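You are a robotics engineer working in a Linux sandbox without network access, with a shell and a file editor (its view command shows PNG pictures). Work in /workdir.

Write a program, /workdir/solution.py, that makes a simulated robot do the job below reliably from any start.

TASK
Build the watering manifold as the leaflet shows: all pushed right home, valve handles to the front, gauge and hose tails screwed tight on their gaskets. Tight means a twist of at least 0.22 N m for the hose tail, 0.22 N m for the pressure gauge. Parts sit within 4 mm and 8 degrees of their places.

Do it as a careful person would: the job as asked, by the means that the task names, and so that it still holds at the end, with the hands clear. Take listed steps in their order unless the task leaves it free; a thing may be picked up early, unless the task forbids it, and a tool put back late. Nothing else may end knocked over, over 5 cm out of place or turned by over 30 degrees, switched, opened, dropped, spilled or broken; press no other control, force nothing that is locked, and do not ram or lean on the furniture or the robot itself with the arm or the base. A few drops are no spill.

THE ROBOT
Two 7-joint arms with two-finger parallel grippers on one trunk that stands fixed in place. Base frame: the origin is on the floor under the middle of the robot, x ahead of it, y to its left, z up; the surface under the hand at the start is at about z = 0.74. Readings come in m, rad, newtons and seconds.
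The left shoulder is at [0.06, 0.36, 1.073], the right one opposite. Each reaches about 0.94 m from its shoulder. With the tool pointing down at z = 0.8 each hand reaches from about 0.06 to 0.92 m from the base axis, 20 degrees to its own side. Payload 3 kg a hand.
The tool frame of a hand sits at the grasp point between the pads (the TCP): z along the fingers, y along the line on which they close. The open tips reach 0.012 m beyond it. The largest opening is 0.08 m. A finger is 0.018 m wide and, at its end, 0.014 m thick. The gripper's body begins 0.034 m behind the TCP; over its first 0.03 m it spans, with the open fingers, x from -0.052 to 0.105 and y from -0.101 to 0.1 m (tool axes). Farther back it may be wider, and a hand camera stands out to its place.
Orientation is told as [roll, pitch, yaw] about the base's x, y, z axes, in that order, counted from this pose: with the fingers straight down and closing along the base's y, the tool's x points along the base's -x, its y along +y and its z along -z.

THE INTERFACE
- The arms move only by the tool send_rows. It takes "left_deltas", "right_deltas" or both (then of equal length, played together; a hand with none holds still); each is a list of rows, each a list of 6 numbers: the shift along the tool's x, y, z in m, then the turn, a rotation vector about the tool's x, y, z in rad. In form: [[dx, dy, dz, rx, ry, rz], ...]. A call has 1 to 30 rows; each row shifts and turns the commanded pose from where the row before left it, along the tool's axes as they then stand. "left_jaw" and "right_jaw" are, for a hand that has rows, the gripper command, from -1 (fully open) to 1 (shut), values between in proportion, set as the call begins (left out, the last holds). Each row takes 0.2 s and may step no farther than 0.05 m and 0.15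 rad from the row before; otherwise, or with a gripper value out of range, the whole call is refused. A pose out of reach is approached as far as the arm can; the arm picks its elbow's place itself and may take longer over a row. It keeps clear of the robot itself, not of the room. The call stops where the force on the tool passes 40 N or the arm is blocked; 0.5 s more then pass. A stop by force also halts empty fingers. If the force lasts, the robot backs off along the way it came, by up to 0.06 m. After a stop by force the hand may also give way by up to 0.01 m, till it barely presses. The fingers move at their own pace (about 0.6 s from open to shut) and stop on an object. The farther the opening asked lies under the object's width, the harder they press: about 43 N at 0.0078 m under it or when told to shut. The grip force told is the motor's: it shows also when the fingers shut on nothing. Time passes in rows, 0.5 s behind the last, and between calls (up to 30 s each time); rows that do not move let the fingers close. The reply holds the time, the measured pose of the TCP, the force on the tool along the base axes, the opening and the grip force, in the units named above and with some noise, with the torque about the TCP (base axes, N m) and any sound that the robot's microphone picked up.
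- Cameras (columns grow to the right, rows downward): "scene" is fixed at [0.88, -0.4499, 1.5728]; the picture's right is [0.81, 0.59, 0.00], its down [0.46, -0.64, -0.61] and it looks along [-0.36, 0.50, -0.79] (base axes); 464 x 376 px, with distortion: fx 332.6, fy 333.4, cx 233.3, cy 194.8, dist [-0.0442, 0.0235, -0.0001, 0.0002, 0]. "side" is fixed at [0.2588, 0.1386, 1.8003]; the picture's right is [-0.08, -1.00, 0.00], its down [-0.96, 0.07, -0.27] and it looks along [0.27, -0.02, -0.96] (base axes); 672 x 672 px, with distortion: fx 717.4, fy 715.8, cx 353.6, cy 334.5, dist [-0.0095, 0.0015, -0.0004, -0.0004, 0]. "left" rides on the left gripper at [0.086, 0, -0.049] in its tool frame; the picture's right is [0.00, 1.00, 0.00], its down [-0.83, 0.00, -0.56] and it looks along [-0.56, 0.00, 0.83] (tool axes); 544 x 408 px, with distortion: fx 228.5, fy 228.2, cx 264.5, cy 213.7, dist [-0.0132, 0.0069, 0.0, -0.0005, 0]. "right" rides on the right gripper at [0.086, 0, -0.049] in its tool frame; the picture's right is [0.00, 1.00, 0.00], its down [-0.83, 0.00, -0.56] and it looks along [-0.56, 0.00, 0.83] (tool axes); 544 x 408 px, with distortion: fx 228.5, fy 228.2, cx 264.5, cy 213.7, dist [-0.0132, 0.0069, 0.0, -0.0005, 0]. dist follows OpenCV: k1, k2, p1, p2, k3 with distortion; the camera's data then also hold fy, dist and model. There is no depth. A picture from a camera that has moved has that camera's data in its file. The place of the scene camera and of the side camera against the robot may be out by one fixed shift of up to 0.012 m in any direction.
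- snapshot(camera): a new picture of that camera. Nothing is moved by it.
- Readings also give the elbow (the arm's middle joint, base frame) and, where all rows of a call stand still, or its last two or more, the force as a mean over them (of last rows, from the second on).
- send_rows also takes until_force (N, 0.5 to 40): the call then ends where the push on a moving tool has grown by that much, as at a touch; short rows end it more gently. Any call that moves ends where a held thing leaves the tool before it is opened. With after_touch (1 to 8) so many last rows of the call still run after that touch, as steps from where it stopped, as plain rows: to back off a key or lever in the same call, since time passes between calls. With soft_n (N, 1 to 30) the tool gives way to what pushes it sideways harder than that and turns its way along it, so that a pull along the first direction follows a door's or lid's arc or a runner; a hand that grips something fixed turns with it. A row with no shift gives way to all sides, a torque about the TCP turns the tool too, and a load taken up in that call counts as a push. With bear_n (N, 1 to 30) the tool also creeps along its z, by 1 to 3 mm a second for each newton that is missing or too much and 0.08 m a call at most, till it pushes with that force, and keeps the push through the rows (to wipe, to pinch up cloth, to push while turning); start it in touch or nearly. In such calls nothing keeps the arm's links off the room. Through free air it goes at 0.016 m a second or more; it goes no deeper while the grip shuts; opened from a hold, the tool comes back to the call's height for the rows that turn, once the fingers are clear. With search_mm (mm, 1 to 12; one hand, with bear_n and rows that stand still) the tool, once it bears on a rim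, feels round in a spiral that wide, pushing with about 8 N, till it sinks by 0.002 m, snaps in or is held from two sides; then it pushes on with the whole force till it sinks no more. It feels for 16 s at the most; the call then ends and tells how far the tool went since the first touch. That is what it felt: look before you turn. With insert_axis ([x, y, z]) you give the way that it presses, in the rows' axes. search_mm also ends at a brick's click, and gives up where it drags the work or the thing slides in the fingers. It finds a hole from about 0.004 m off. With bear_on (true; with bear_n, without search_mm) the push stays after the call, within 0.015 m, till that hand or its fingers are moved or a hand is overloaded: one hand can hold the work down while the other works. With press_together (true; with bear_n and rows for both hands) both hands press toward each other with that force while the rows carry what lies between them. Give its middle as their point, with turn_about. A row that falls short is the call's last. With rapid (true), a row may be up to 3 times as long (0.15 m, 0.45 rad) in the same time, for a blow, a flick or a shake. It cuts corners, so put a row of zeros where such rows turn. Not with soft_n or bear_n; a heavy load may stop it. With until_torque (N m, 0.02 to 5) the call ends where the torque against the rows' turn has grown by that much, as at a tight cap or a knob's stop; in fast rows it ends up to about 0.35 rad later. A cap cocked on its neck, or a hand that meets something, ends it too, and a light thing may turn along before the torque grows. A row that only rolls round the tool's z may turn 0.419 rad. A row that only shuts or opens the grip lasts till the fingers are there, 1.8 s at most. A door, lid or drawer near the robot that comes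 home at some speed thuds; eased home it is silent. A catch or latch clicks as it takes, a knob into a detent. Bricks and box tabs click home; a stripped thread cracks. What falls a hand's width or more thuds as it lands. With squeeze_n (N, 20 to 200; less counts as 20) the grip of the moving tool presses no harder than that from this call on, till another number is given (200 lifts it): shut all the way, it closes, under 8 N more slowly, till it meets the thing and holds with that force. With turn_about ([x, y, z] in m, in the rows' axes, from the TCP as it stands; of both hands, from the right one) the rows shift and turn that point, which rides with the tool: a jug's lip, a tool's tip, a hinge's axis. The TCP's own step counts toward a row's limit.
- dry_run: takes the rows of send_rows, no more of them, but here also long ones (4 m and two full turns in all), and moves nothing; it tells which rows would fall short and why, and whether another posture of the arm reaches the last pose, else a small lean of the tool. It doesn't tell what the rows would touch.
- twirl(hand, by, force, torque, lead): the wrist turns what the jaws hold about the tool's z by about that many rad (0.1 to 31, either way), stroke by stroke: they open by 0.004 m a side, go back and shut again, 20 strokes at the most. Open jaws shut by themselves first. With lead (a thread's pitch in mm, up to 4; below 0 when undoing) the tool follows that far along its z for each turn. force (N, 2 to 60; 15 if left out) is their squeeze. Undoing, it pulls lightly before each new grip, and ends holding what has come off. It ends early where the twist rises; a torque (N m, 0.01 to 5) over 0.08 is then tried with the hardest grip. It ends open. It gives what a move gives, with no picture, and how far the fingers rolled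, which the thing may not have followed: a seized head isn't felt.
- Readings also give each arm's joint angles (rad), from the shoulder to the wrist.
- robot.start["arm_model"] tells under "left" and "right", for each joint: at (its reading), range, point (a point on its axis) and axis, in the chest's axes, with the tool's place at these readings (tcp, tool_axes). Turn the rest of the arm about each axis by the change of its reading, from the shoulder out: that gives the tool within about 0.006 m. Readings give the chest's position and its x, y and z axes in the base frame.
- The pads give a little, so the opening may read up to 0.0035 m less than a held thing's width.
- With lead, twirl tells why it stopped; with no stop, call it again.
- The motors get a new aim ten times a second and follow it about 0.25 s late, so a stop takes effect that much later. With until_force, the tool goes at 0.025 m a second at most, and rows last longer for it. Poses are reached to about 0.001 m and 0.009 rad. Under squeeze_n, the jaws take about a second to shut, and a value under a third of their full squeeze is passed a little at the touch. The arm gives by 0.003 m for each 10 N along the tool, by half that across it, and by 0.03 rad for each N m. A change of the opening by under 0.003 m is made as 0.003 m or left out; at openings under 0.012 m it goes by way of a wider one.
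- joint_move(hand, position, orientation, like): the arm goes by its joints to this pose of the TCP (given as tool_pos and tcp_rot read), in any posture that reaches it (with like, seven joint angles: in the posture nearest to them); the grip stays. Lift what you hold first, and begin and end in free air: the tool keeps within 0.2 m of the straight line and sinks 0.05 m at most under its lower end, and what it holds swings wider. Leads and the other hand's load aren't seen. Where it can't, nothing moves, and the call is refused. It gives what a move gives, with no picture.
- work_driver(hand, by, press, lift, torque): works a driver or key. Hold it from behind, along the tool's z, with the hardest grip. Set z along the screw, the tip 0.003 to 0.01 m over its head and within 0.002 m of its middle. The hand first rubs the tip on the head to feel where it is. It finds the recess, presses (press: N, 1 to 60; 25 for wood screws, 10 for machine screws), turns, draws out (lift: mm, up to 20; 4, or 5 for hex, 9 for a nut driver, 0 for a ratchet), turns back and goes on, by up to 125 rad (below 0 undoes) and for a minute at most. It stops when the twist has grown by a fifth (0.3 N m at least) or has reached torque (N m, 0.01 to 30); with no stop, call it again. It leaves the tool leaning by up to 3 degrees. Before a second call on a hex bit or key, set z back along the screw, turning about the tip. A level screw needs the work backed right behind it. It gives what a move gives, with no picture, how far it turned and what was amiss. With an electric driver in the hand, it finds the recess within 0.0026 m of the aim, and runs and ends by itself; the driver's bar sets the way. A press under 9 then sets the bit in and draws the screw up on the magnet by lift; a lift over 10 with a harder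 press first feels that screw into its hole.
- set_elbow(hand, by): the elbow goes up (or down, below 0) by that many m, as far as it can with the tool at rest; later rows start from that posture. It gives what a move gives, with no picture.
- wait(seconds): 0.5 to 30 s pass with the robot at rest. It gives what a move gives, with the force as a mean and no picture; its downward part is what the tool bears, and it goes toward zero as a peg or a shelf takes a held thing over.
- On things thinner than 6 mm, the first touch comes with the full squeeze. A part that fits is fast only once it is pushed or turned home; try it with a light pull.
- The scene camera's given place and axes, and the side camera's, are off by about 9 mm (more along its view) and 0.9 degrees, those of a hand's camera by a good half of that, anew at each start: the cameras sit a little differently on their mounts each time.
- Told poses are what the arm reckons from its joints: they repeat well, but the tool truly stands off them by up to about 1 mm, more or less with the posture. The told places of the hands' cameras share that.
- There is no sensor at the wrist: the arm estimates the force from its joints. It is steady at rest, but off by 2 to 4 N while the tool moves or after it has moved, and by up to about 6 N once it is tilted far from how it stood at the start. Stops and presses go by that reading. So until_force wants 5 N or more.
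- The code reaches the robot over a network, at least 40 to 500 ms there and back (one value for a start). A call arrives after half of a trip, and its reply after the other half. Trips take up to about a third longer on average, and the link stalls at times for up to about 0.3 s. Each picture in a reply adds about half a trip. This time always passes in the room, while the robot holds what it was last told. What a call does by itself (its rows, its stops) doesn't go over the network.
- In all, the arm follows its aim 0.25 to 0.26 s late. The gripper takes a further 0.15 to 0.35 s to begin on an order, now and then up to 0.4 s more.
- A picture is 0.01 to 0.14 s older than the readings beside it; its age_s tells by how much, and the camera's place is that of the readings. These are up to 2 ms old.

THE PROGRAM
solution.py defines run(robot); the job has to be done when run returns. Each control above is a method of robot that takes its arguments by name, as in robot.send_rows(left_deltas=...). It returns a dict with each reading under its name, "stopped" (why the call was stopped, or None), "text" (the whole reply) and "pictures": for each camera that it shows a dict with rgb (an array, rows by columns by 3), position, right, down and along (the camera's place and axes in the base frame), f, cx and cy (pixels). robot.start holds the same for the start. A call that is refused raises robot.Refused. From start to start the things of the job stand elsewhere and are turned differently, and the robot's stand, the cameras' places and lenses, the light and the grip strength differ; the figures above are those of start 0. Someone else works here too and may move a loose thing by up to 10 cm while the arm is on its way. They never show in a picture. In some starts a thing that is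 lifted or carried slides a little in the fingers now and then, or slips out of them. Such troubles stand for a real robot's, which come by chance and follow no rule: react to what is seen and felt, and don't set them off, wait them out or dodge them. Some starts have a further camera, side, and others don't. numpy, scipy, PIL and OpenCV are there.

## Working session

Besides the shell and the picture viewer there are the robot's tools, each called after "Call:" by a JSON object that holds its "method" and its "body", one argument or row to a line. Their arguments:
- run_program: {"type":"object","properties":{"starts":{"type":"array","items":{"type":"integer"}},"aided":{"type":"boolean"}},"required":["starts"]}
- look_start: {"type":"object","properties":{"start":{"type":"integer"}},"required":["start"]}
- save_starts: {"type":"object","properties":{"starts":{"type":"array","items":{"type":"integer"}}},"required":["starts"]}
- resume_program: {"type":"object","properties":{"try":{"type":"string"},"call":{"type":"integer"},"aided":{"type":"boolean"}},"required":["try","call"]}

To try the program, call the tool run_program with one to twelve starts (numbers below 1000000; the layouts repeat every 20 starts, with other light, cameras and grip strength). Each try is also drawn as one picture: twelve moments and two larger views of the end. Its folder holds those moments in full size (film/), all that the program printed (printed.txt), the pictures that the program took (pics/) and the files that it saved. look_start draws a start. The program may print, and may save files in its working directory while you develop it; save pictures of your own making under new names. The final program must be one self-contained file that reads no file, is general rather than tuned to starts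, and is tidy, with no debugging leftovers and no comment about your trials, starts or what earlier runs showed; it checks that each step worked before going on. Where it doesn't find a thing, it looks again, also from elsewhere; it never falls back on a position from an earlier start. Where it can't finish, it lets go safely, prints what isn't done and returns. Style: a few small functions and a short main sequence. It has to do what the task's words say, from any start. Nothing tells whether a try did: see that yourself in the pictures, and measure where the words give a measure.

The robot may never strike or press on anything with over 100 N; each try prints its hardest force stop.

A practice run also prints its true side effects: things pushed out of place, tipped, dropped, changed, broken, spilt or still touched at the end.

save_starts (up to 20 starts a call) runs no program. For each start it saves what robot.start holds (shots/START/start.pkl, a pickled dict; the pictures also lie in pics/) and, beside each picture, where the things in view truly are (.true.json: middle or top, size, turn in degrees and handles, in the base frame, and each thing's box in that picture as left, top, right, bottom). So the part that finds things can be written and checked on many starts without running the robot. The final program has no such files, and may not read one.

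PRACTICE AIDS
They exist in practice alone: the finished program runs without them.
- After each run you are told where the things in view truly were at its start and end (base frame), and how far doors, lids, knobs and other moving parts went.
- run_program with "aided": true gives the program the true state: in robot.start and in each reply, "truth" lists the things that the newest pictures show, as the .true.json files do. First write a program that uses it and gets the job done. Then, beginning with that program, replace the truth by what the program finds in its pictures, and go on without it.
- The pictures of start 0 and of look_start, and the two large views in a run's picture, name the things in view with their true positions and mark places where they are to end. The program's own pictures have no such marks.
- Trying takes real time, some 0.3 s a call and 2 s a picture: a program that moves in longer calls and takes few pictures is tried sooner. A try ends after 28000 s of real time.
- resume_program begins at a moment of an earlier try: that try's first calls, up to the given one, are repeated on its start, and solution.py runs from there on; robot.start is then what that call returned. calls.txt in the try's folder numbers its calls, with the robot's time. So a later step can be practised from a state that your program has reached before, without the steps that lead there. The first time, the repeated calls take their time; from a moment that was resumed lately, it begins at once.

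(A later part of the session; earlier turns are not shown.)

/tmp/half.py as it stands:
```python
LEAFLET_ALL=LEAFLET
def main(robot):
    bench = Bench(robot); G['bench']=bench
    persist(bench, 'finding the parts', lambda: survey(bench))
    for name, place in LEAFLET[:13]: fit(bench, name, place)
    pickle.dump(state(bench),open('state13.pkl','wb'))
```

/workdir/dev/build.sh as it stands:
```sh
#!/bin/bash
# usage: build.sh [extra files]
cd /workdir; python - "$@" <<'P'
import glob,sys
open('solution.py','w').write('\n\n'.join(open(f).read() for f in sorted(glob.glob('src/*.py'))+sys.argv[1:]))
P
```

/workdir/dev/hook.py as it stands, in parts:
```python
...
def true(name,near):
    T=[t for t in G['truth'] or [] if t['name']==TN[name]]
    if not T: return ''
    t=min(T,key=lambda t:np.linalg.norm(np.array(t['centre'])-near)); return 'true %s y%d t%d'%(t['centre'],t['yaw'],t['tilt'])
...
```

Call:
{"method": "run_program", "body": {
  "starts": [1,2],
  "aided": true
}}

```text
start 1: the program ran to its end; ended at 139 s after 69 calls; force stops 0; side effects: mf end is still touched; picture: runs/039_start1/film.png
truly, at the start (base frame, m): white riser middle [0.579, 0.435, 0.775], turned 105.0 degrees; red outlet valve middle [0.803, 0.438, 0.778], turned -119.0 degrees; black gasket middle [0.554, 0.276, 0.761], turned -90.0 degrees; white riser middle [0.756, 0.289, 0.775], turned -179.0 degrees; blue outlet valve middle [0.592, 0.489, 0.778], turned 92.0 degrees; black gasket middle [0.554, 0.211, 0.761], turned -90.0 degrees; white riser middle [0.412, 0.27, 0.775], turned -59.0 degrees; yellow outlet valve middle [0.458, 0.36, 0.778], turned 144.0 degrees; black gasket middle [0.554, 0.146, 0.761], turned -90.0 degrees; white riser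 middle [0.539, 0.358, 0.775], turned -54.0 degrees; threaded adaptor middle [0.569, -0.05, 0.765], turned -144.0 degrees; black gasket middle [0.555, 0.081, 0.761], turned -90.0 degrees; grey stop end middle [0.458, -0.097, 0.754], turned 175.0 degrees; hose tail middle [0.464, 0.116, 0.761], turned -121.0 degrees; hose tail middle [0.467, 0.042, 0.754], turned -85.0 degrees; hose tail middle [0.564, -0.121, 0.754], turned 31.0 degrees
truly, at the end (base frame, m): white riser middle [0.579, 0.435, 0.775], turned 105.0 degrees; red outlet valve middle [0.803, 0.438, 0.778], turned -119.0 degrees; black gasket middle [0.554, 0.276, 0.761], turned -90.0 degrees; white riser middle [0.756, 0.289, 0.775], turned -179.0 degrees; blue outlet valve middle [0.592, 0.489, 0.778], turned 92.0 degrees; black gasket middle [0.554, 0.211, 0.761], turned -90.0 degrees; white riser middle [0.412, 0.27, 0.775], turned -59.0 degrees; yellow outlet valve middle [0.458, 0.36, 0.778], turned 144.0 degrees; black gasket middle [0.554, 0.146, 0.761], turned -90.0 degrees; white riser middle [0.539, 0.358, 0.775], turned -54.0 degrees; threaded adaptor middle [0.569, -0.05, 0.765], turned -144.0 degrees; black gasket middle [0.555, 0.081, 0.761], turned -90.0 degrees; grey stop end middle [0.667, -0.104, 0.774], turned 0.0 degrees; hose tail middle [0.464, 0.116, 0.761], turned -121.0 degrees; hose tail middle [0.467, 0.042, 0.754], turned -85.0 degrees; hose tail middle [0.564, -0.121, 0.754], turned 31.0 degrees
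CRASH KeyError('manifold') true:1397 < locate:1426 < misplacement:1204 < present:1193 < push_on:1238 < <lambda>:1369 < persist:1354 < fit:1368 < fit:1460 < main:1480 < run:1471
 139 #69 END real 97

start 2: the program ran to its end; ended at 136 s after 71 calls; force stops 0; side effects: mf end is still touched; picture: runs/039_start2/film.png
truly, at the start (base frame, m): white riser middle [0.315, 0.234, 0.775], turned -1.0 degrees; red outlet valve middle [0.638, 0.215, 0.778], turned 47.0 degrees; black gasket middle [0.469, 0.053, 0.761], turned -95.0 degrees; white riser middle [0.651, 0.013, 0.775], turned 44.0 degrees; blue outlet valve middle [0.515, 0.313, 0.778], turned 24.0 degrees; black gasket middle [0.464, -0.012, 0.761], turned -95.0 degrees; white riser middle [0.513, 0.153, 0.775], turned -164.0 degrees; yellow outlet valve middle [0.439, 0.224, 0.778], turned -56.0 degrees; black gasket middle [0.458, -0.077, 0.761], turned -95.0 degrees; white riser middle [0.309, -0.173, 0.775], turned 89.0 degrees; threaded adaptor middle [0.648, -0.229, 0.765], turned -136.0 degrees; black gasket middle [0.452, -0.141, 0.761], turned -95.0 degrees; grey stop end middle [0.649, -0.091, 0.754], turned 7.0 degrees; hose tail middle [0.35, -0.08, 0.761], turned -102.0 degrees; hose tail middle [0.422, -0.265, 0.754], turned -174.0 degrees; hose tail middle [0.341, -0.257, 0.761], turned -64.0 degrees
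truly, at the end (base frame, m): white riser middle [0.315, 0.234, 0.775], turned -1.0 degrees; red outlet valve middle [0.638, 0.215, 0.778], turned 47.0 degrees; black gasket middle [0.469, 0.053, 0.761], turned -95.0 degrees; white riser middle [0.651, 0.013, 0.775], turned 44.0 degrees; blue outlet valve middle [0.515, 0.313, 0.778], turned 24.0 degrees; black gasket middle [0.464, -0.012, 0.761], turned -95.0 degrees; white riser middle [0.513, 0.153, 0.775], turned -164.0 degrees; yellow outlet valve middle [0.439, 0.224, 0.778], turned -56.0 degrees; black gasket middle [0.458, -0.077, 0.761], turned -95.0 degrees; white riser middle [0.309, -0.173, 0.775], turned 89.0 degrees; threaded adaptor middle [0.648, -0.229, 0.765], turned -136.0 degrees; black gasket middle [0.452, -0.141, 0.761], turned -95.0 degrees; grey stop end middle [0.568, -0.305, 0.775], turned 180.0 degrees; hose tail middle [0.35, -0.08, 0.761], turned -102.0 degrees; hose tail middle [0.422, -0.265, 0.754], turned -174.0 degrees; hose tail middle [0.341, -0.257, 0.761], turned -64.0 degrees
CRASH KeyError('manifold') true:1397 < locate:1426 < misplacement:1204 < present:1193 < push_on:1238 < <lambda>:1369 < persist:1354 < fit:1368 < fit:1460 < main:1480 < run:1471
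 136 #71 END real 99
```

```bash
cd /workdir; sed -i "s/t\['name'\]==TN\[name\]/t['name']==TN.get(name)/" dev/hook.py; dev/build.sh dev/hook.py /tmp/half.py; cut -c1-250 runs/039_start1/full.txt | head -20
```

```text
  47 #30 cal right 4 met 0.78 [ 2.3 -5.   3.2 -2.7 -3.6  4.9] [669.4 150.  740. ]
  70 #41 cal left 5 met 0.79 [ 1.8 -0.8 -4.7  5.3 -0.7 -2.2] [667.9 150.2 740. ]
  70 #41 survey 17 ['hose tail', 'hose tail']
  70 #41 STEP 0 stop end
  70 #41 shift_aside gauge right cost 0.3 tilts 0 0 yaws 15 60 [ 667.6 -130.7  740. ] -> [431.9 192.  741. ]
  91 #44   v19 take gauge met 0.91 [ 667.9 -131.2  740. ] d [ 0.3 -0.5  0. ] [0. 0. 0.] 
  98 #49     held w 0.0484 f 36.0
 106 #53     let go gap -0.1 put_down
 108 #55 push_on stop end right cost 2.1 tilts 55 35 yaws -120 89 [458.1 -96.9 740. ] -> [667.5 -43.8 776. ]
 118 #59   v21 take stop end met 0.58 [459.2 -97.2 740. ] d [ 1.1 -0.3  0. ] [0. 0. 0.] true [0.458, -0.097, 0.754] y175 t0
 127 #64     held w 0.0319 f 36.3
 139 #69   v23 held stop end seem [-1.6  0.9 -0.7  0. ] [ 2.2 -1.   1.6  0. ] 0.35 [ 7.  -2.3  4.7  0. ] 0.37 USED true-nominal(tool) [0.7 0.3 1. ] t90 F35.1
CRASH KeyError('manifold') true:1397 < locate:1426 < misplacement:1204 < present:1193 < push_on:1238 < <lambda>:1369 < persist:1354 < fit:1368 < fit:1460 < main:1480 < run:1471
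 139 #69 END real 97
```

Call:
{"method": "run_program", "body": {
  "starts": [1,2,3,4],
  "aided": true
}}

```text
start 1: the program ran to its end; ended at 762 s after 446 calls; force stops 0; side effects: none; picture: runs/040_start1/film.png
truly, at the start (base frame, m): white riser middle [0.579, 0.435, 0.775], turned 105.0 degrees; red outlet valve middle [0.803, 0.438, 0.778], turned -119.0 degrees; black gasket middle [0.554, 0.276, 0.761], turned -90.0 degrees; white riser middle [0.756, 0.289, 0.775], turned -179.0 degrees; blue outlet valve middle [0.592, 0.489, 0.778], turned 92.0 degrees; black gasket middle [0.554, 0.211, 0.761], turned -90.0 degrees; white riser middle [0.412, 0.27, 0.775], turned -59.0 degrees; yellow outlet valve middle [0.458, 0.36, 0.778], turned 144.0 degrees; black gasket middle [0.554, 0.146, 0.761], turned -90.0 degrees; white riser middle [0.539, 0.358, 0.775], turned -54.0 degrees; threaded adaptor middle [0.569, -0.05, 0.765], turned -144.0 degrees; black gasket middle [0.555, 0.081, 0.761], turned -90.0 degrees; grey stop end middle [0.458, -0.097, 0.754], turned 175.0 degrees; hose tail middle [0.464, 0.116, 0.761], turned -121.0 degrees; hose tail middle [0.467, 0.042, 0.754], turned -85.0 degrees; hose tail middle [0.564, -0.121, 0.754], turned 31.0 degrees
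truly, at the end (base frame, m): white riser middle [0.668, 0.008, 0.83], turned 60.0 degrees; red outlet valve middle [0.657, 0.293, 0.879], turned -89.0 degrees; black gasket middle [0.554, 0.276, 0.761], turned -90.0 degrees; white riser middle [0.668, 0.197, 0.83], turned -165.0 degrees; blue outlet valve middle [0.657, 0.198, 0.879], turned -95.0 degrees; black gasket middle [0.554, 0.211, 0.761], turned -90.0 degrees; white riser middle [0.668, 0.103, 0.83], turned -90.0 degrees; yellow outlet valve middle [0.454, 0.237, 0.758], turned -98.0 degrees; black gasket middle [0.554, 0.146, 0.761], turned -90.0 degrees; white riser middle [0.668, 0.293, 0.83], turned -69.0 degrees; threaded adaptor middle [0.569, -0.05, 0.765], turned -144.0 degrees; black gasket middle [0.555, 0.081, 0.761], turned -90.0 degrees; grey stop end middle [0.668, -0.058, 0.776], turned 0.0 degrees; hose tail middle [0.464, 0.116, 0.761], turned -121.0 degrees; hose tail middle [0.467, 0.042, 0.754], turned -85.0 degrees; hose tail middle [0.564, -0.121, 0.754], turned 31.0 degrees
fitting the riser: the blue valve is not where it was
fitting the yellow valve: the left hand did not get there: stopped in row 5 (left hand): the held thing left the tool; the commanded pose is now the measured one
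fitting the yellow valve: the yellow valve cannot be shifted
fitting the yellow valve: the yellow valve cannot be shifted
fitting the yellow valve: the yellow valve cannot be shifted
fitting the yellow valve: the yellow valve cannot be shifted
fitting the yellow valve: the yellow valve cannot be shifted
CRASH Trouble('fitting the yellow valve') persist:1359 < fit:1368 < fit:1460 < main:1480 < run:1471
 762 #446 END real 612

start 2: the program ran to its end; ended at 1310 s after 837 calls; force stops 0; side effects: none; picture: runs/040_start2/film.png
truly, at the start (base frame, m): white riser middle [0.315, 0.234, 0.775], turned -1.0 degrees; red outlet valve middle [0.638, 0.215, 0.778], turned 47.0 degrees; black gasket middle [0.469, 0.053, 0.761], turned -95.0 degrees; white riser middle [0.651, 0.013, 0.775], turned 44.0 degrees; blue outlet valve middle [0.515, 0.313, 0.778], turned 24.0 degrees; black gasket middle [0.464, -0.012, 0.761], turned -95.0 degrees; white riser middle [0.513, 0.153, 0.775], turned -164.0 degrees; yellow outlet valve middle [0.439, 0.224, 0.778], turned -56.0 degrees; black gasket middle [0.458, -0.077, 0.761], turned -95.0 degrees; white riser middle [0.309, -0.173, 0.775], turned 89.0 degrees; threaded adaptor middle [0.648, -0.229, 0.765], turned -136.0 degrees; black gasket middle [0.452, -0.141, 0.761], turned -95.0 degrees; grey stop end middle [0.649, -0.091, 0.754], turned 7.0 degrees; hose tail middle [0.35, -0.08, 0.761], turned -102.0 degrees; hose tail middle [0.422, -0.265, 0.754], turned -174.0 degrees; hose tail middle [0.341, -0.257, 0.761], turned -64.0 degrees
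truly, at the end (base frame, m): white riser middle [0.568, -0.192, 0.83], turned -45.0 degrees; red outlet valve middle [0.557, 0.092, 0.879], turned -89.0 degrees; black gasket middle [0.47, 0.053, 0.761], turned -95.0 degrees; white riser middle [0.568, 0.092, 0.83], turned 61.0 degrees; blue outlet valve middle [0.557, -0.002, 0.879], turned -91.0 degrees; black gasket middle [0.464, -0.012, 0.761], turned -95.0 degrees; white riser middle [0.568, -0.002, 0.83], turned -165.0 degrees; yellow outlet valve middle [0.558, -0.097, 0.879], turned -91.0 degrees; black gasket middle [0.569, 0.093, 0.908], turned -77.0 degrees; white riser middle [0.568, -0.098, 0.83], turned 105.0 degrees; threaded adaptor middle [0.568, -0.192, 0.866], turned -105.0 degrees; black gasket middle [0.569, 0.093, 0.905], turned -71.0 degrees; grey stop end middle [0.568, -0.258, 0.776], turned 180.0 degrees; hose tail middle [0.35, -0.08, 0.761], turned -102.0 degrees; hose tail middle [0.422, -0.265, 0.754], turned -174.0 degrees; hose tail middle [0.341, -0.257, 0.761], turned -64.0 degrees
fitting the stop end: the right hand did not get there: stopped in row 3 (right hand): the held thing left the tool; the commanded pose is now the measured one
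fitting the gasket: the gasket is not seen in its place
fitting the gasket: the gasket does not lie flat
fitting the gasket: the gasket does not lie flat
fitting the gasket: the gasket does not lie flat
fitting the gasket: the gasket does not lie flat
fitting the gasket: the gasket does not lie flat
CRASH Trouble('fitting the gasket') persist:1359 < fit:1368 < fit:1460 < main:1480 < run:1471
1310 #837 END real 975

start 3: the program ran to its end; ended at 712 s after 324 calls; force stops 0; side effects: none; picture: runs/040_start3/film.png
truly, at the start (base frame, m): white riser middle [0.511, 0.327, 0.775], turned -163.0 degrees; red outlet valve middle [0.724, 0.366, 0.778], turned -102.0 degrees; black gasket middle [0.572, 0.108, 0.761], turned -92.0 degrees; white riser middle [0.727, 0.18, 0.775], turned -164.0 degrees; blue outlet valve middle [0.577, 0.348, 0.778], turned -79.0 degrees; black gasket middle [0.57, 0.043, 0.761], turned -92.0 degrees; white riser middle [0.447, 0.334, 0.775], turned 157.0 degrees; yellow outlet valve middle [0.506, 0.2, 0.778], turned -125.0 degrees; black gasket middle [0.567, -0.022, 0.761], turned -92.0 degrees; white riser middle [0.414, -0.075, 0.775], turned 27.0 degrees; threaded adaptor middle [0.496, 0.093, 0.765], turned -175.0 degrees; black gasket middle [0.565, -0.087, 0.761], turned -92.0 degrees; grey stop end middle [0.773, -0.159, 0.754], turned 96.0 degrees; hose tail middle [0.464, -0.018, 0.761], turned -103.0 degrees; hose tail middle [0.58, -0.205, 0.761], turned -61.0 degrees; hose tail middle [0.405, -0.141, 0.761], turned -86.0 degrees
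truly, at the end (base frame, m): white riser middle [0.511, 0.327, 0.775], turned -163.0 degrees; red outlet valve middle [0.724, 0.366, 0.778], turned -102.0 degrees; black gasket middle [0.572, 0.108, 0.761], turned -92.0 degrees; white riser middle [0.727, 0.18, 0.775], turned -164.0 degrees; blue outlet valve middle [0.577, 0.348, 0.778], turned -79.0 degrees; black gasket middle [0.57, 0.043, 0.761], turned -92.0 degrees; white riser middle [0.447, 0.334, 0.775], turned 157.0 degrees; yellow outlet valve middle [0.506, 0.2, 0.778], turned -125.0 degrees; black gasket middle [0.567, -0.022, 0.761], turned -92.0 degrees; white riser middle [0.414, -0.075, 0.775], turned 27.0 degrees; threaded adaptor middle [0.496, 0.093, 0.765], turned -175.0 degrees; black gasket middle [0.565, -0.087, 0.761], turned -92.0 degrees; grey stop end middle [0.77, -0.16, 0.754], turned 97.0 degrees; hose tail middle [0.464, -0.018, 0.761], turned -103.0 degrees; hose tail middle [0.58, -0.205, 0.761], turned -61.0 degrees; hose tail middle [0.405, -0.141, 0.761], turned -86.0 degrees
fitting the stop end: the gauge is not where it was
fitting the stop end: the manifold is not seen where it should be
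fitting the stop end: the manifold is not seen where it should be
fitting the stop end: the manifold is not seen where it should be
fitting the stop end: the manifold is not seen where it should be
fitting the stop end: the manifold is not seen where it should be
CRASH Trouble('fitting the stop end') persist:1359 < fit:1368 < fit:1460 < main:1480 < run:1471
 712 #324 END real 551

start 4: the program ran to its end; ended at 876 s after 531 calls; force stops 0; side effects: none; picture: runs/040_start4/film.png
truly, at the start (base frame, m): white riser middle [0.624, 0.365, 0.775], turned 35.0 degrees; red outlet valve middle [0.714, 0.268, 0.778], turned 163.0 degrees; black gasket middle [0.52, 0.236, 0.761], turned -88.0 degrees; white riser middle [0.755, 0.092, 0.775], turned -179.0 degrees; blue outlet valve middle [0.692, 0.377, 0.778], turned 166.0 degrees; black gasket middle [0.523, 0.171, 0.761], turned -88.0 degrees; white riser middle [0.393, 0.142, 0.775], turned -83.0 degrees; yellow outlet valve middle [0.417, 0.23, 0.778], turned -86.0 degrees; black gasket middle [0.525, 0.106, 0.761], turned -88.0 degrees; white riser middle [0.46, 0.317, 0.775], turned 35.0 degrees; threaded adaptor middle [0.356, 0.065, 0.765], turned -55.0 degrees; black gasket middle [0.528, 0.041, 0.761], turned -88.0 degrees; grey stop end middle [0.729, 0.031, 0.754], turned 69.0 degrees; hose tail middle [0.449, 0.064, 0.761], turned -100.0 degrees; hose tail middle [0.517, -0.079, 0.754], turned 7.0 degrees; hose tail middle [0.365, -0.111, 0.754], turned -162.0 degrees
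truly, at the end (base frame, m): white riser middle [0.618, -0.043, 0.83], turned -27.0 degrees; red outlet valve middle [0.608, 0.242, 0.879], turned -89.0 degrees; black gasket middle [0.619, 0.242, 0.905], turned -104.0 degrees; white riser middle [0.618, 0.243, 0.83], turned -179.0 degrees; blue outlet valve middle [0.607, 0.147, 0.879], turned -90.0 degrees; black gasket middle [0.618, 0.147, 0.905], turned -136.0 degrees; white riser middle [0.618, 0.052, 0.83], turned -113.0 degrees; yellow outlet valve middle [0.607, 0.052, 0.879], turned -88.0 degrees; black gasket middle [0.618, 0.052, 0.905], turned -105.0 degrees; white riser middle [0.618, 0.147, 0.83], turned 17.0 degrees; threaded adaptor middle [0.618, -0.043, 0.866], turned -55.0 degrees; black gasket middle [0.618, -0.043, 0.879], turned -113.0 degrees; grey stop end middle [0.618, -0.109, 0.776], turned 180.0 degrees; hose tail middle [0.449, 0.064, 0.761], turned -100.0 degrees; hose tail middle [0.517, -0.079, 0.754], turned 7.0 degrees; hose tail middle [0.365, -0.111, 0.754], turned -162.0 degrees
fitting the stop end: the left hand did not get there: stopped in row 1 (left hand): the held thing left the tool; the commanded pose is now the measured one
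fitting the stop end: the stop end is not where it was
 876 #531 END real 702
```

```bash
cd /workdir && wc -l src/*.py && cat src/a_head.py src/b_shapes.py src/c_view.py
```

```text
   69 src/a_head.py
  150 src/b_shapes.py
  146 src/c_view.py
  158 src/d_arm.py
  131 src/e_find.py
   86 src/f_bench.py
  194 src/g_plan.py
  153 src/h_look.py
  227 src/i_work.py
   50 src/j_main.py
 1364 total
"""Builds the watering manifold with two arms, guided by the two hand cameras."""
import itertools
from contextlib import contextmanager, suppress
from dataclasses import dataclass, replace

import cv2
import numpy as np
from scipy.ndimage import distance_transform_edt, map_coordinates
from scipy.optimize import least_squares
from scipy.spatial import cKDTree
from scipy.spatial.transform import Rotation

TABLE = 0.74
X, Y, UP = np.eye(3)
deg = np.radians


class Trouble(Exception):
    """A step did not work."""


def turn(vector):
    return Rotation.from_rotvec(vector).as_matrix()


def unit(vectors):
    return vectors / (np.linalg.norm(vectors, axis=-1, keepdims=True) + 1e-12)


def wrap(angle):
    return (angle + np.pi) % (2 * np.pi) - np.pi


@dataclass(eq=False)
class Pose:
    pos: np.ndarray
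    rot: np.ndarray

    def __matmul__(self, other):
        """Chains two poses, or carries points from this frame into its parent."""
        if isinstance(other, Pose):
            return Pose(self @ other.pos, self.rot @ other.rot)
        return np.asarray(other) @ self.rot.T + self.pos

    def inverse(self):
        return Pose(-self.pos @ self.rot, self.rot.T)

    def moved(self, shift):
        return Pose(self.pos + shift, self.rot)

    def raised(self, level):
        """The pose, lifted to that height if it is lower."""
        return self.moved(UP * max(level - self.pos[2], 0))

    @property
    def axis(self):
        return self.rot[:, 2]

    @property
    def tilt(self):
        return np.arccos(np.clip(self.rot[2, 2], -1, 1))

    @property
    def yaw(self):
        return np.arctan2(self.rot[1, 0], self.rot[0, 0])


def frame(x=0.0, y=0.0, z=0.0, yaw=0.0, pitch=0.0):
    return Pose(np.array([x, y, z]), turn(UP * yaw) @ turn(Y * pitch))
# ---------------------------------------------------------------- shapes of the parts

class Turned:
    """A turned solid, given by its section: (radius, height) corners in mm, anticlockwise."""
    CELL, MARGIN, SIDES = 0.00025, 0.02, 32

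    def __init__(self, colour, section, place=frame()):
        self.colour, self.place = colour, place
        self.section = np.array(section) / 1000
        self.low = self.section[:, 1].min() - self.MARGIN
        cells = (self.section - [0, self.low]) / self.CELL
        solid = np.zeros((cells.max(0) + self.MARGIN / self.CELL).astype(int)[::-1], np.uint8)
        cv2.fillPoly(solid, [np.round(cells).astype(np.int32)], 1)
        outside, inside = distance_transform_edt(1 - solid), distance_transform_edt(solid)
        self.depth = (outside - np.maximum(inside - 1, 0)) * self.CELL
        reach, top = self.section.max(0)
        self.corners = place @ list(itertools.product((-reach, reach), (-reach, reach), (self.low + self.MARGIN, top)))

    def distance(self, points):
        p = self.place.inverse() @ points
        cells = np.stack([p[..., 2] - self.low, np.hypot(p[..., 0], p[..., 1])]) / self.CELL
        return map_coordinates(self.depth, cells, order=0, mode='nearest')

    def edges(self):
        """Rows of point, direction, the normals of the two faces that meet there, and sharpness."""
        def spun(vector, shift=0.0):
            angle = (np.arange(self.SIDES) + shift) * 2 * np.pi / self.SIDES
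            return np.c_[vector[0] * np.cos(angle), vector[0] * np.sin(angle), np.full(self.SIDES, vector[1])]

        steps = np.roll(self.section, -1, 0) - self.section
        normals = unit(steps[:, ::-1] * [1, -1])
        rows = []
        for corner, step, normal, before in zip(self.section, steps, normals, np.roll(normals, 1, 0)):
            if corner[0] > 0 and before[0] * normal[1] > before[1] * normal[0]:
                rows.append((spun(corner), spun([1, 0], self.SIDES / 4), spun(before), spun(normal),
                             before @ normal < 0.6))
            count = int(abs(step[1]) / 0.003) if corner[0] > 0 else 0
            for part in (np.arange(count) + 0.5) / max(count, 1):
                rows.append((spun(corner + part * step), spun(unit(step)), spun(normal, -0.5), spun(normal, 0.5), False))
        rot = self.place.rot.T
        return np.vstack([np.c_[self.place @ p, t @ rot, a @ rot, b @ rot, np.full(self.SIDES, sharp)]
                          for p, t, a, b, sharp in rows])


class Slab:
    """A box between two corners in mm."""

    def __init__(self, colour, low, high):
        self.colour, self.corners = colour, np.array([low, high]) / 1000

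    def distance(self, points):
        beyond = np.maximum(self.corners[0] - points, points - self.corners[1])
        return np.linalg.norm(np.maximum(beyond, 0), axis=-1) + np.minimum(beyond.max(-1), 0)

    def edges(self):
        rows, middle, half = [], self.corners.mean(0), np.ptp(self.corners, axis=0) / 2
        for along, first, second in ((X, Y, UP), (X, -Y, UP), (Y, X, UP), (Y, -X, UP)):
            for step in np.arange(0.003 - half @ along, half @ along, 0.005):
                rows.append(np.r_[middle + half * (first + second) + step * along, along, first, second, 1])
        return np.array(rows)


class Shape:
    """Coloured pieces, with their edges and with sample points inside, on and around them."""

    def __init__(self, *pieces):
        self.pieces = pieces
        self.edges = np.vstack([piece.edges() for piece in pieces])
        corners = np.vstack([piece.corners for piece in pieces])
        spans = zip(corners.min(0) - 0.012, corners.max(0) + 0.012)
        grid = np.stack(np.meshgrid(*[np.arange(a, b, 0.003) for a, b in spans]), -1)
        grid += np.random.default_rng(0).uniform(-0.0015, 0.0015, grid.shape)
        depth = self.distance(grid)
        beside = np.minimum.accumulate(depth, axis=2) > 0.005

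        def some(chosen, count):
            return np.random.default_rng(0).permutation(grid[chosen])[:count]

        inner, hues = (depth < -0.0005) & (depth > -0.008), self.colours(grid)
        self.inside = np.vstack([some(inner & (hues == hue), 90) for hue in np.unique(hues[inner])])
        self.around, self.skin = some(beside & (depth < 0.01), 150), some((depth < 0.0002) & (depth > -0.002), 1500)

    def colours(self, points):
        """The paint of the piece that is nearest to each point."""
        nearest = np.argmin([piece.distance(points) for piece in self.pieces], axis=0)
        return np.array([HUES[piece.colour] for piece in self.pieces])[nearest]

    def distance(self, points):
        return np.min([piece.distance(points) for piece in self.pieces], axis=0)

    def contour(self, eye):
        """Points and directions of the outline and the creases that are seen from eye."""
        sight = unit(eye - self.edges[:, :3])
        first, second = [(self.edges[:, k:k + 3] * sight).sum(1) > 0 for k in (6, 9)]
        shown = (first != second) | (first & (self.edges[:, 12] > 0))
        edges, sight = self.edges[shown], sight[shown]
        rays = edges[:, None, :3] + sight[:, None] * np.geomspace(0.0005, 0.08, 24)[:, None]
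        edges = edges[self.distance(rays).min(1) > -0.0005]
        return edges[:, :3], edges[:, 3:6]


def tube(colour, radius, low, high, bore=0.0, place=frame()):
    mouth = [(bore, high), (bore, high - 2), (0, high - 2)] if bore else [(0, high)]
    return Turned(colour, [(0, low), (radius, low), (radius, high), *mouth], place)


def valve(colour):
    body = [(0, 0), (15.7, 0), (15.7, 15), (19.2, 24), (20.5, 31), (20.7, 44), (19.5, 52), (17.8, 62), (13, 62),
            (13, 76), (8.8, 76), (8.8, 74), (0, 74)]
    return Shape(Turned('grey', body), tube(colour, 11.3, 18, 30.5, place=frame(z=0.0375, pitch=deg(90))),
                 tube(colour, 5.8, 13.5, 65, place=frame(x=0.0355)))


# Log colour of each paint against the table's: the two ends of its run of (red/green, blue/green),
# the spread beside that run, and the range of its lightness.
PAINTS = {
    'table': ((-0.12, -0.09), (0.07, 0.045), 0.035, (-1.5, 0.8)),
    'white': ((0.19, 0.1), (0.29, 0.24), 0.035, (-0.7, 1.5)),
    'grey': ((0.08, 0.17), (0.24, 0.33), 0.04, (-1.1, 0.3)),
    'black': ((0.15, 0.15), (0.4, 0.05), 0.12, (-3.0, -1.4)),
    'wood': ((0.44, 0.0), (0.52, -0.19), 0.045, (-0.8, 0.8)),
    'orange': ((0.95, -0.2), (1.2, -1.0), 0.11, (-1.4, 0.6)),
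    'red': ((1.1, 0.12), (1.8, 0.05), 0.11, (-1.4, 0.6)),
    'yellow': ((0.46, -0.38), (0.45, -2.4), 0.08, (-1.4, 0.6)),
    'blue': ((-0.05, 0.6), (-0.33, 0.95), 0.11, (-1.4, 0.6)),
}
HUES = {name: k for k, name in enumerate(PAINTS)}
SOCKETS = (0.1425, 0.0475, -0.0475, -0.1425)  # along the manifold, from the brass end
PEGS = [frame(y=y, z=0.0207) for y in (0.0975, 0.0325, -0.0325, -0.0975)]
PIPE = frame(z=0.036, yaw=deg(90), pitch=deg(90))
SHAPES = {
    'manifold': Shape(tube('grey', 15.7, -189, 190, place=PIPE), tube('white', 13, -216, -189, place=PIPE),
                      tube('yellow', 17.6, 190, 210.5, place=PIPE), Slab('wood', (-40, -199.5, 0), (40, 199.5, 11.7)),
                      *[tube('grey', 15.7, 36, 82.5, 13.1, frame(y=y)) for y in SOCKETS]),
    'peg strip': Shape(Slab('wood', (-30, -130, 0), (30, 130, 8)),
                       *[tube('wood', r, -12.7, top, place=peg) for peg in PEGS for r, top in ((12.3, 1), (16.3, -1.8))]),
    'stop end': Shape(Turned('grey', [(13.2, 0), (15.8, 0), (15.8, 24.5), (14, 27.5), (0, 27.5), (0, 24), (13.2, 24)])),
    'riser': Shape(tube('white', 13, 0, 70, 10.4)),
    'red valve': valve('red'),
    'blue valve': valve('blue'),
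    'yellow valve': valve('yellow'),
    'adaptor': Shape(tube('grey', 15.7, 0, 22), tube('grey', 17.8, 22, 36), tube('grey', 13, 36, 50, 8.8)),
    'gasket': Shape(Turned('black', [(15 + 2.4 * np.cos(a), 2 * np.sin(a)) for a in np.arange(8) * np.pi / 4])),
    'hose tail': Shape(Turned('orange', [(13.7, 0), (16.8, 0), (16.8, 15), (7.8, 15), (7.9, 36), (7.1, 42.6),
                                         (4.6, 42.6), (4.6, 12), (13.7, 12)])),
    'gauge': Shape(tube('yellow', 16.8, 0, 16), tube('black', 24.9, 23.5, 43.7), tube('white', 22.7, 40, 44)),
}
# Tilt and roll, in degrees, of the parts that have fallen over.
LYING = {'end': [(90, 0), (180, 0)], 'riser': [(90, 0)], 'valve': [(90, 70), (90, -70)], 'adaptor': [(90, 0), (180, 0)],
         'tail': [(112, 0)], 'gauge': [(70, 0), (180, 0)]}
# ---------------------------------------------------------------- pictures

def hand_boxes(opening):
    """The hand as boxes in the tool frame, the fingers first."""
    boxes = []
    for side in (-1, 1):
        for thick, back, front in ((0.015, -0.009, 0.012), (0.026, -0.034, -0.009)):
            near, far = sorted(side * (opening / 2 + np.array([0, thick])))
            boxes.append([(-0.0095, near, back), (0.0095, far, front)])
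    return np.array(boxes + [[(-0.022, -0.101, -0.1), (0.022, 0.101, -0.034)],
                             [(-0.032, -0.101, -0.15), (0.032, 0.101, -0.06)],
                             [(-0.052, -0.017, -0.08), (-0.02, 0.017, -0.044)],
                             [(0.02, -0.016, -0.1), (0.11, 0.016, -0.047)],
                             [(-0.046, -0.046, -0.26), (0.046, 0.046, -0.1)]])


def corners(boxes):
    return np.array([corner for box in boxes for corner in itertools.product(*box.T)])


def log_colour(rgb):
    r, g, b = np.moveaxis(np.log(rgb + 4), -1, 0)
    return np.stack([(r + g + b) / 3, r - g, b - g], -1)


class Camera:
    """What is learnt about a hand camera: how it sits on its mount and how it shows the table's green."""

    def __init__(self):
        self.mount, self.green = np.zeros(6), None

    def learn_green(self, views):
        spots = np.array(list(itertools.product(np.arange(0.32, 0.75, 0.01), np.arange(-0.4, 0.5, 0.01), [TABLE])))
        seen = np.vstack([log_colour(v.sample(v.rgb, v.project(spots[v.shows(spots)]))) for v in views])
        tint = seen[:, 1] + seen[:, 2]
        self.green = np.median(seen[tint < np.percentile(tint, 85)], axis=0)


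class View:
    """A picture from a hand camera."""

    def __init__(self, picture, camera, tool, opening):
        self.picture, self.camera = picture, camera
        u, _, vt = np.linalg.svd(np.stack([picture['right'], picture['down'], picture['along']], 1))
        self.told = Pose(np.array(picture['position']), u @ vt)
        self.rgb = cv2.GaussianBlur(picture['rgb'].astype(np.float32), (0, 0), 0.8)
        self.tones = self.rgb @ np.float32([[0.33, -1.2, 0.8], [0.34, 2.4, 0.0], [0.33, -1.2, -0.8]])
        self.tool, self.opening, self.cached = tool, opening, {}

    @property
    def pose(self):
        return self.told @ Pose(self.camera.mount[3:], turn(self.camera.mount[:3]))

    def project(self, points):
        p, lens = self.pose.inverse() @ points, self.picture
        x, y = [np.clip(p[..., k] / np.maximum(p[..., 2], 1e-3), -3, 3) for k in (0, 1)]
        k1, k2, p1, p2, k3 = lens['dist']
        r = x * x + y * y
        gain = 1 + np.minimum(r, 3) * (k1 + np.minimum(r, 3) * k2)
        return np.stack([lens['f'] * (x * gain + 2 * p1 * x * y + p2 * (r + 2 * x * x)) + lens['cx'],
                         lens['fy'] * (y * gain + p1 * (r + 2 * y * y) + 2 * p2 * x * y) + lens['cy']], -1)

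    @staticmethod
    def sample(image, pixels):
        if pixels.size == 0:
            return np.zeros(pixels.shape[:-1] + image.shape[2:], np.float32)
        grid = pixels.astype(np.float32).reshape(len(pixels), -1, 2)
        return cv2.remap(image, grid, None, cv2.INTER_LINEAR).reshape(pixels.shape[:-1] + image.shape[2:])

    def open_view(self):
        """1 where the hand itself is not in the way."""
        key = ('open', *self.camera.mount)
        if key not in self.cached:
            mask = np.ones(self.rgb.shape[:2], np.float32)
            for box in hand_boxes(self.opening)[:5]:
                pixels = self.project(self.tool @ corners([box]))
                cv2.fillConvexPoly(mask, cv2.convexHull(np.round(pixels).astype(np.int32)), 0)
            size = 7 if self.camera.mount.any() else 31
            self.cached[key] = cv2.erode(mask, np.ones((size, size)), borderValue=0)
        return self.cached[key]

    def shows(self, points):
        return self.sample(self.open_view(), self.project(points)) > 0.99

    def paints(self):
        """For each pixel, how likely each paint is."""
        if 'paints' not in self.cached:
            colour, like = log_colour(self.rgb) - self.camera.green, []
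            for first, last, spread, lightness in PAINTS.values():
                run, tint = np.subtract(last, first), colour[..., 1:] - first
                beside = tint - np.clip(tint @ run / (run @ run), 0, 1)[..., None] * run
                beyond = colour[..., 0] - np.clip(colour[..., 0], *lightness)
                like.append((1 + (beside ** 2).sum(-1) / spread ** 2 / 6 + (beyond / 0.35) ** 2) ** -4)
            self.cached['paints'] = np.moveaxis(like / (sum(like) + 0.01), 0, -1).astype(np.float32, order='C')
        return self.cached['paints']

    def edges_near(self, points, directions, reach):
        """The picture's edges within reach (pixels) of a contour: pixel, normal and strength of each."""
        pixels = self.project(points)
        along = unit(self.project(points + directions * 0.0005) - pixels)
        normals = along[:, ::-1] * [1, -1]
        offsets = np.arange(-reach - 1.5, reach + 1.6, 0.5)
        lines = pixels[:, None] + offsets[:, None] * normals[:, None]
        tones = sum(self.sample(self.tones, lines + k * along[:, None]) for k in (-1, 0, 1)) / 3
        slope = np.linalg.norm(tones[:, 4:] - tones[:, :-4], axis=-1) / (tones[..., 0].mean(1, keepdims=True) + 25)
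        left, middle, right = slope[:, :-2], slope[:, 1:-1], slope[:, 2:]
        offsets = offsets[3:-3]
        peaks = np.minimum(middle, 0.25) * ((middle >= left) & (middle > right)) * np.exp(-0.5 * (offsets / reach) ** 2)
        best = (np.arange(len(points)), peaks.argmax(1))
        fine = 0.25 * (left - right)[best] / np.minimum((left + right - 2 * middle)[best], -1e-6)
        found = pixels + (offsets[best[1]] + np.clip(fine, -0.25, 0.25))[:, None] * normals
        return found, normals, np.where(peaks[best] > 0, np.clip(middle[best] / 0.12 - 0.25, 0, 1), 0)


def fit_edges(views, shapes, place, values, spread, reaches=(4, 3, 2, 1.5)):
    """Adjusts values till the shapes, at the poses that place(values) gives, lie on the pictures' edges.

    spread tells how far off each value may be. Returns the values and the share of the contours that was met.
    """
    first = np.array(values, float)
    steps, met = np.zeros(len(first)), 0.0
    for reach in reaches:
        matches = []
        for (k, pose), view in itertools.product(enumerate(place(first + steps * spread)), views):
            points, directions = shapes[k].contour(pose.inverse() @ view.pose.pos)
            shown = view.shows(pose @ points)
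            if shown.sum() > 5:
                matches.append((view, k, points[shown],
                                *view.edges_near(pose @ points[shown], directions[shown] @ pose.rot.T, reach)))
        if not matches:
            break
        weights = np.concatenate([match[-1] for match in matches])

        def misses(steps):
            poses = place(first + steps * spread)
            return np.concatenate([((view.project(poses[k] @ points) - found) * normals).sum(1)
                                   for view, k, points, found, normals, _ in matches])

        def residuals(steps):
            miss = misses(steps) / (0.25 * reach)
            return np.r_[np.sign(miss) * np.sqrt(weights * np.log1p(miss ** 2)), steps]

        steps = least_squares(residuals, steps, max_nfev=12).x
        met = np.mean(weights * (np.abs(misses(steps)) < 1))
    place(first + steps * spread)
    return first + steps * spread, met
```

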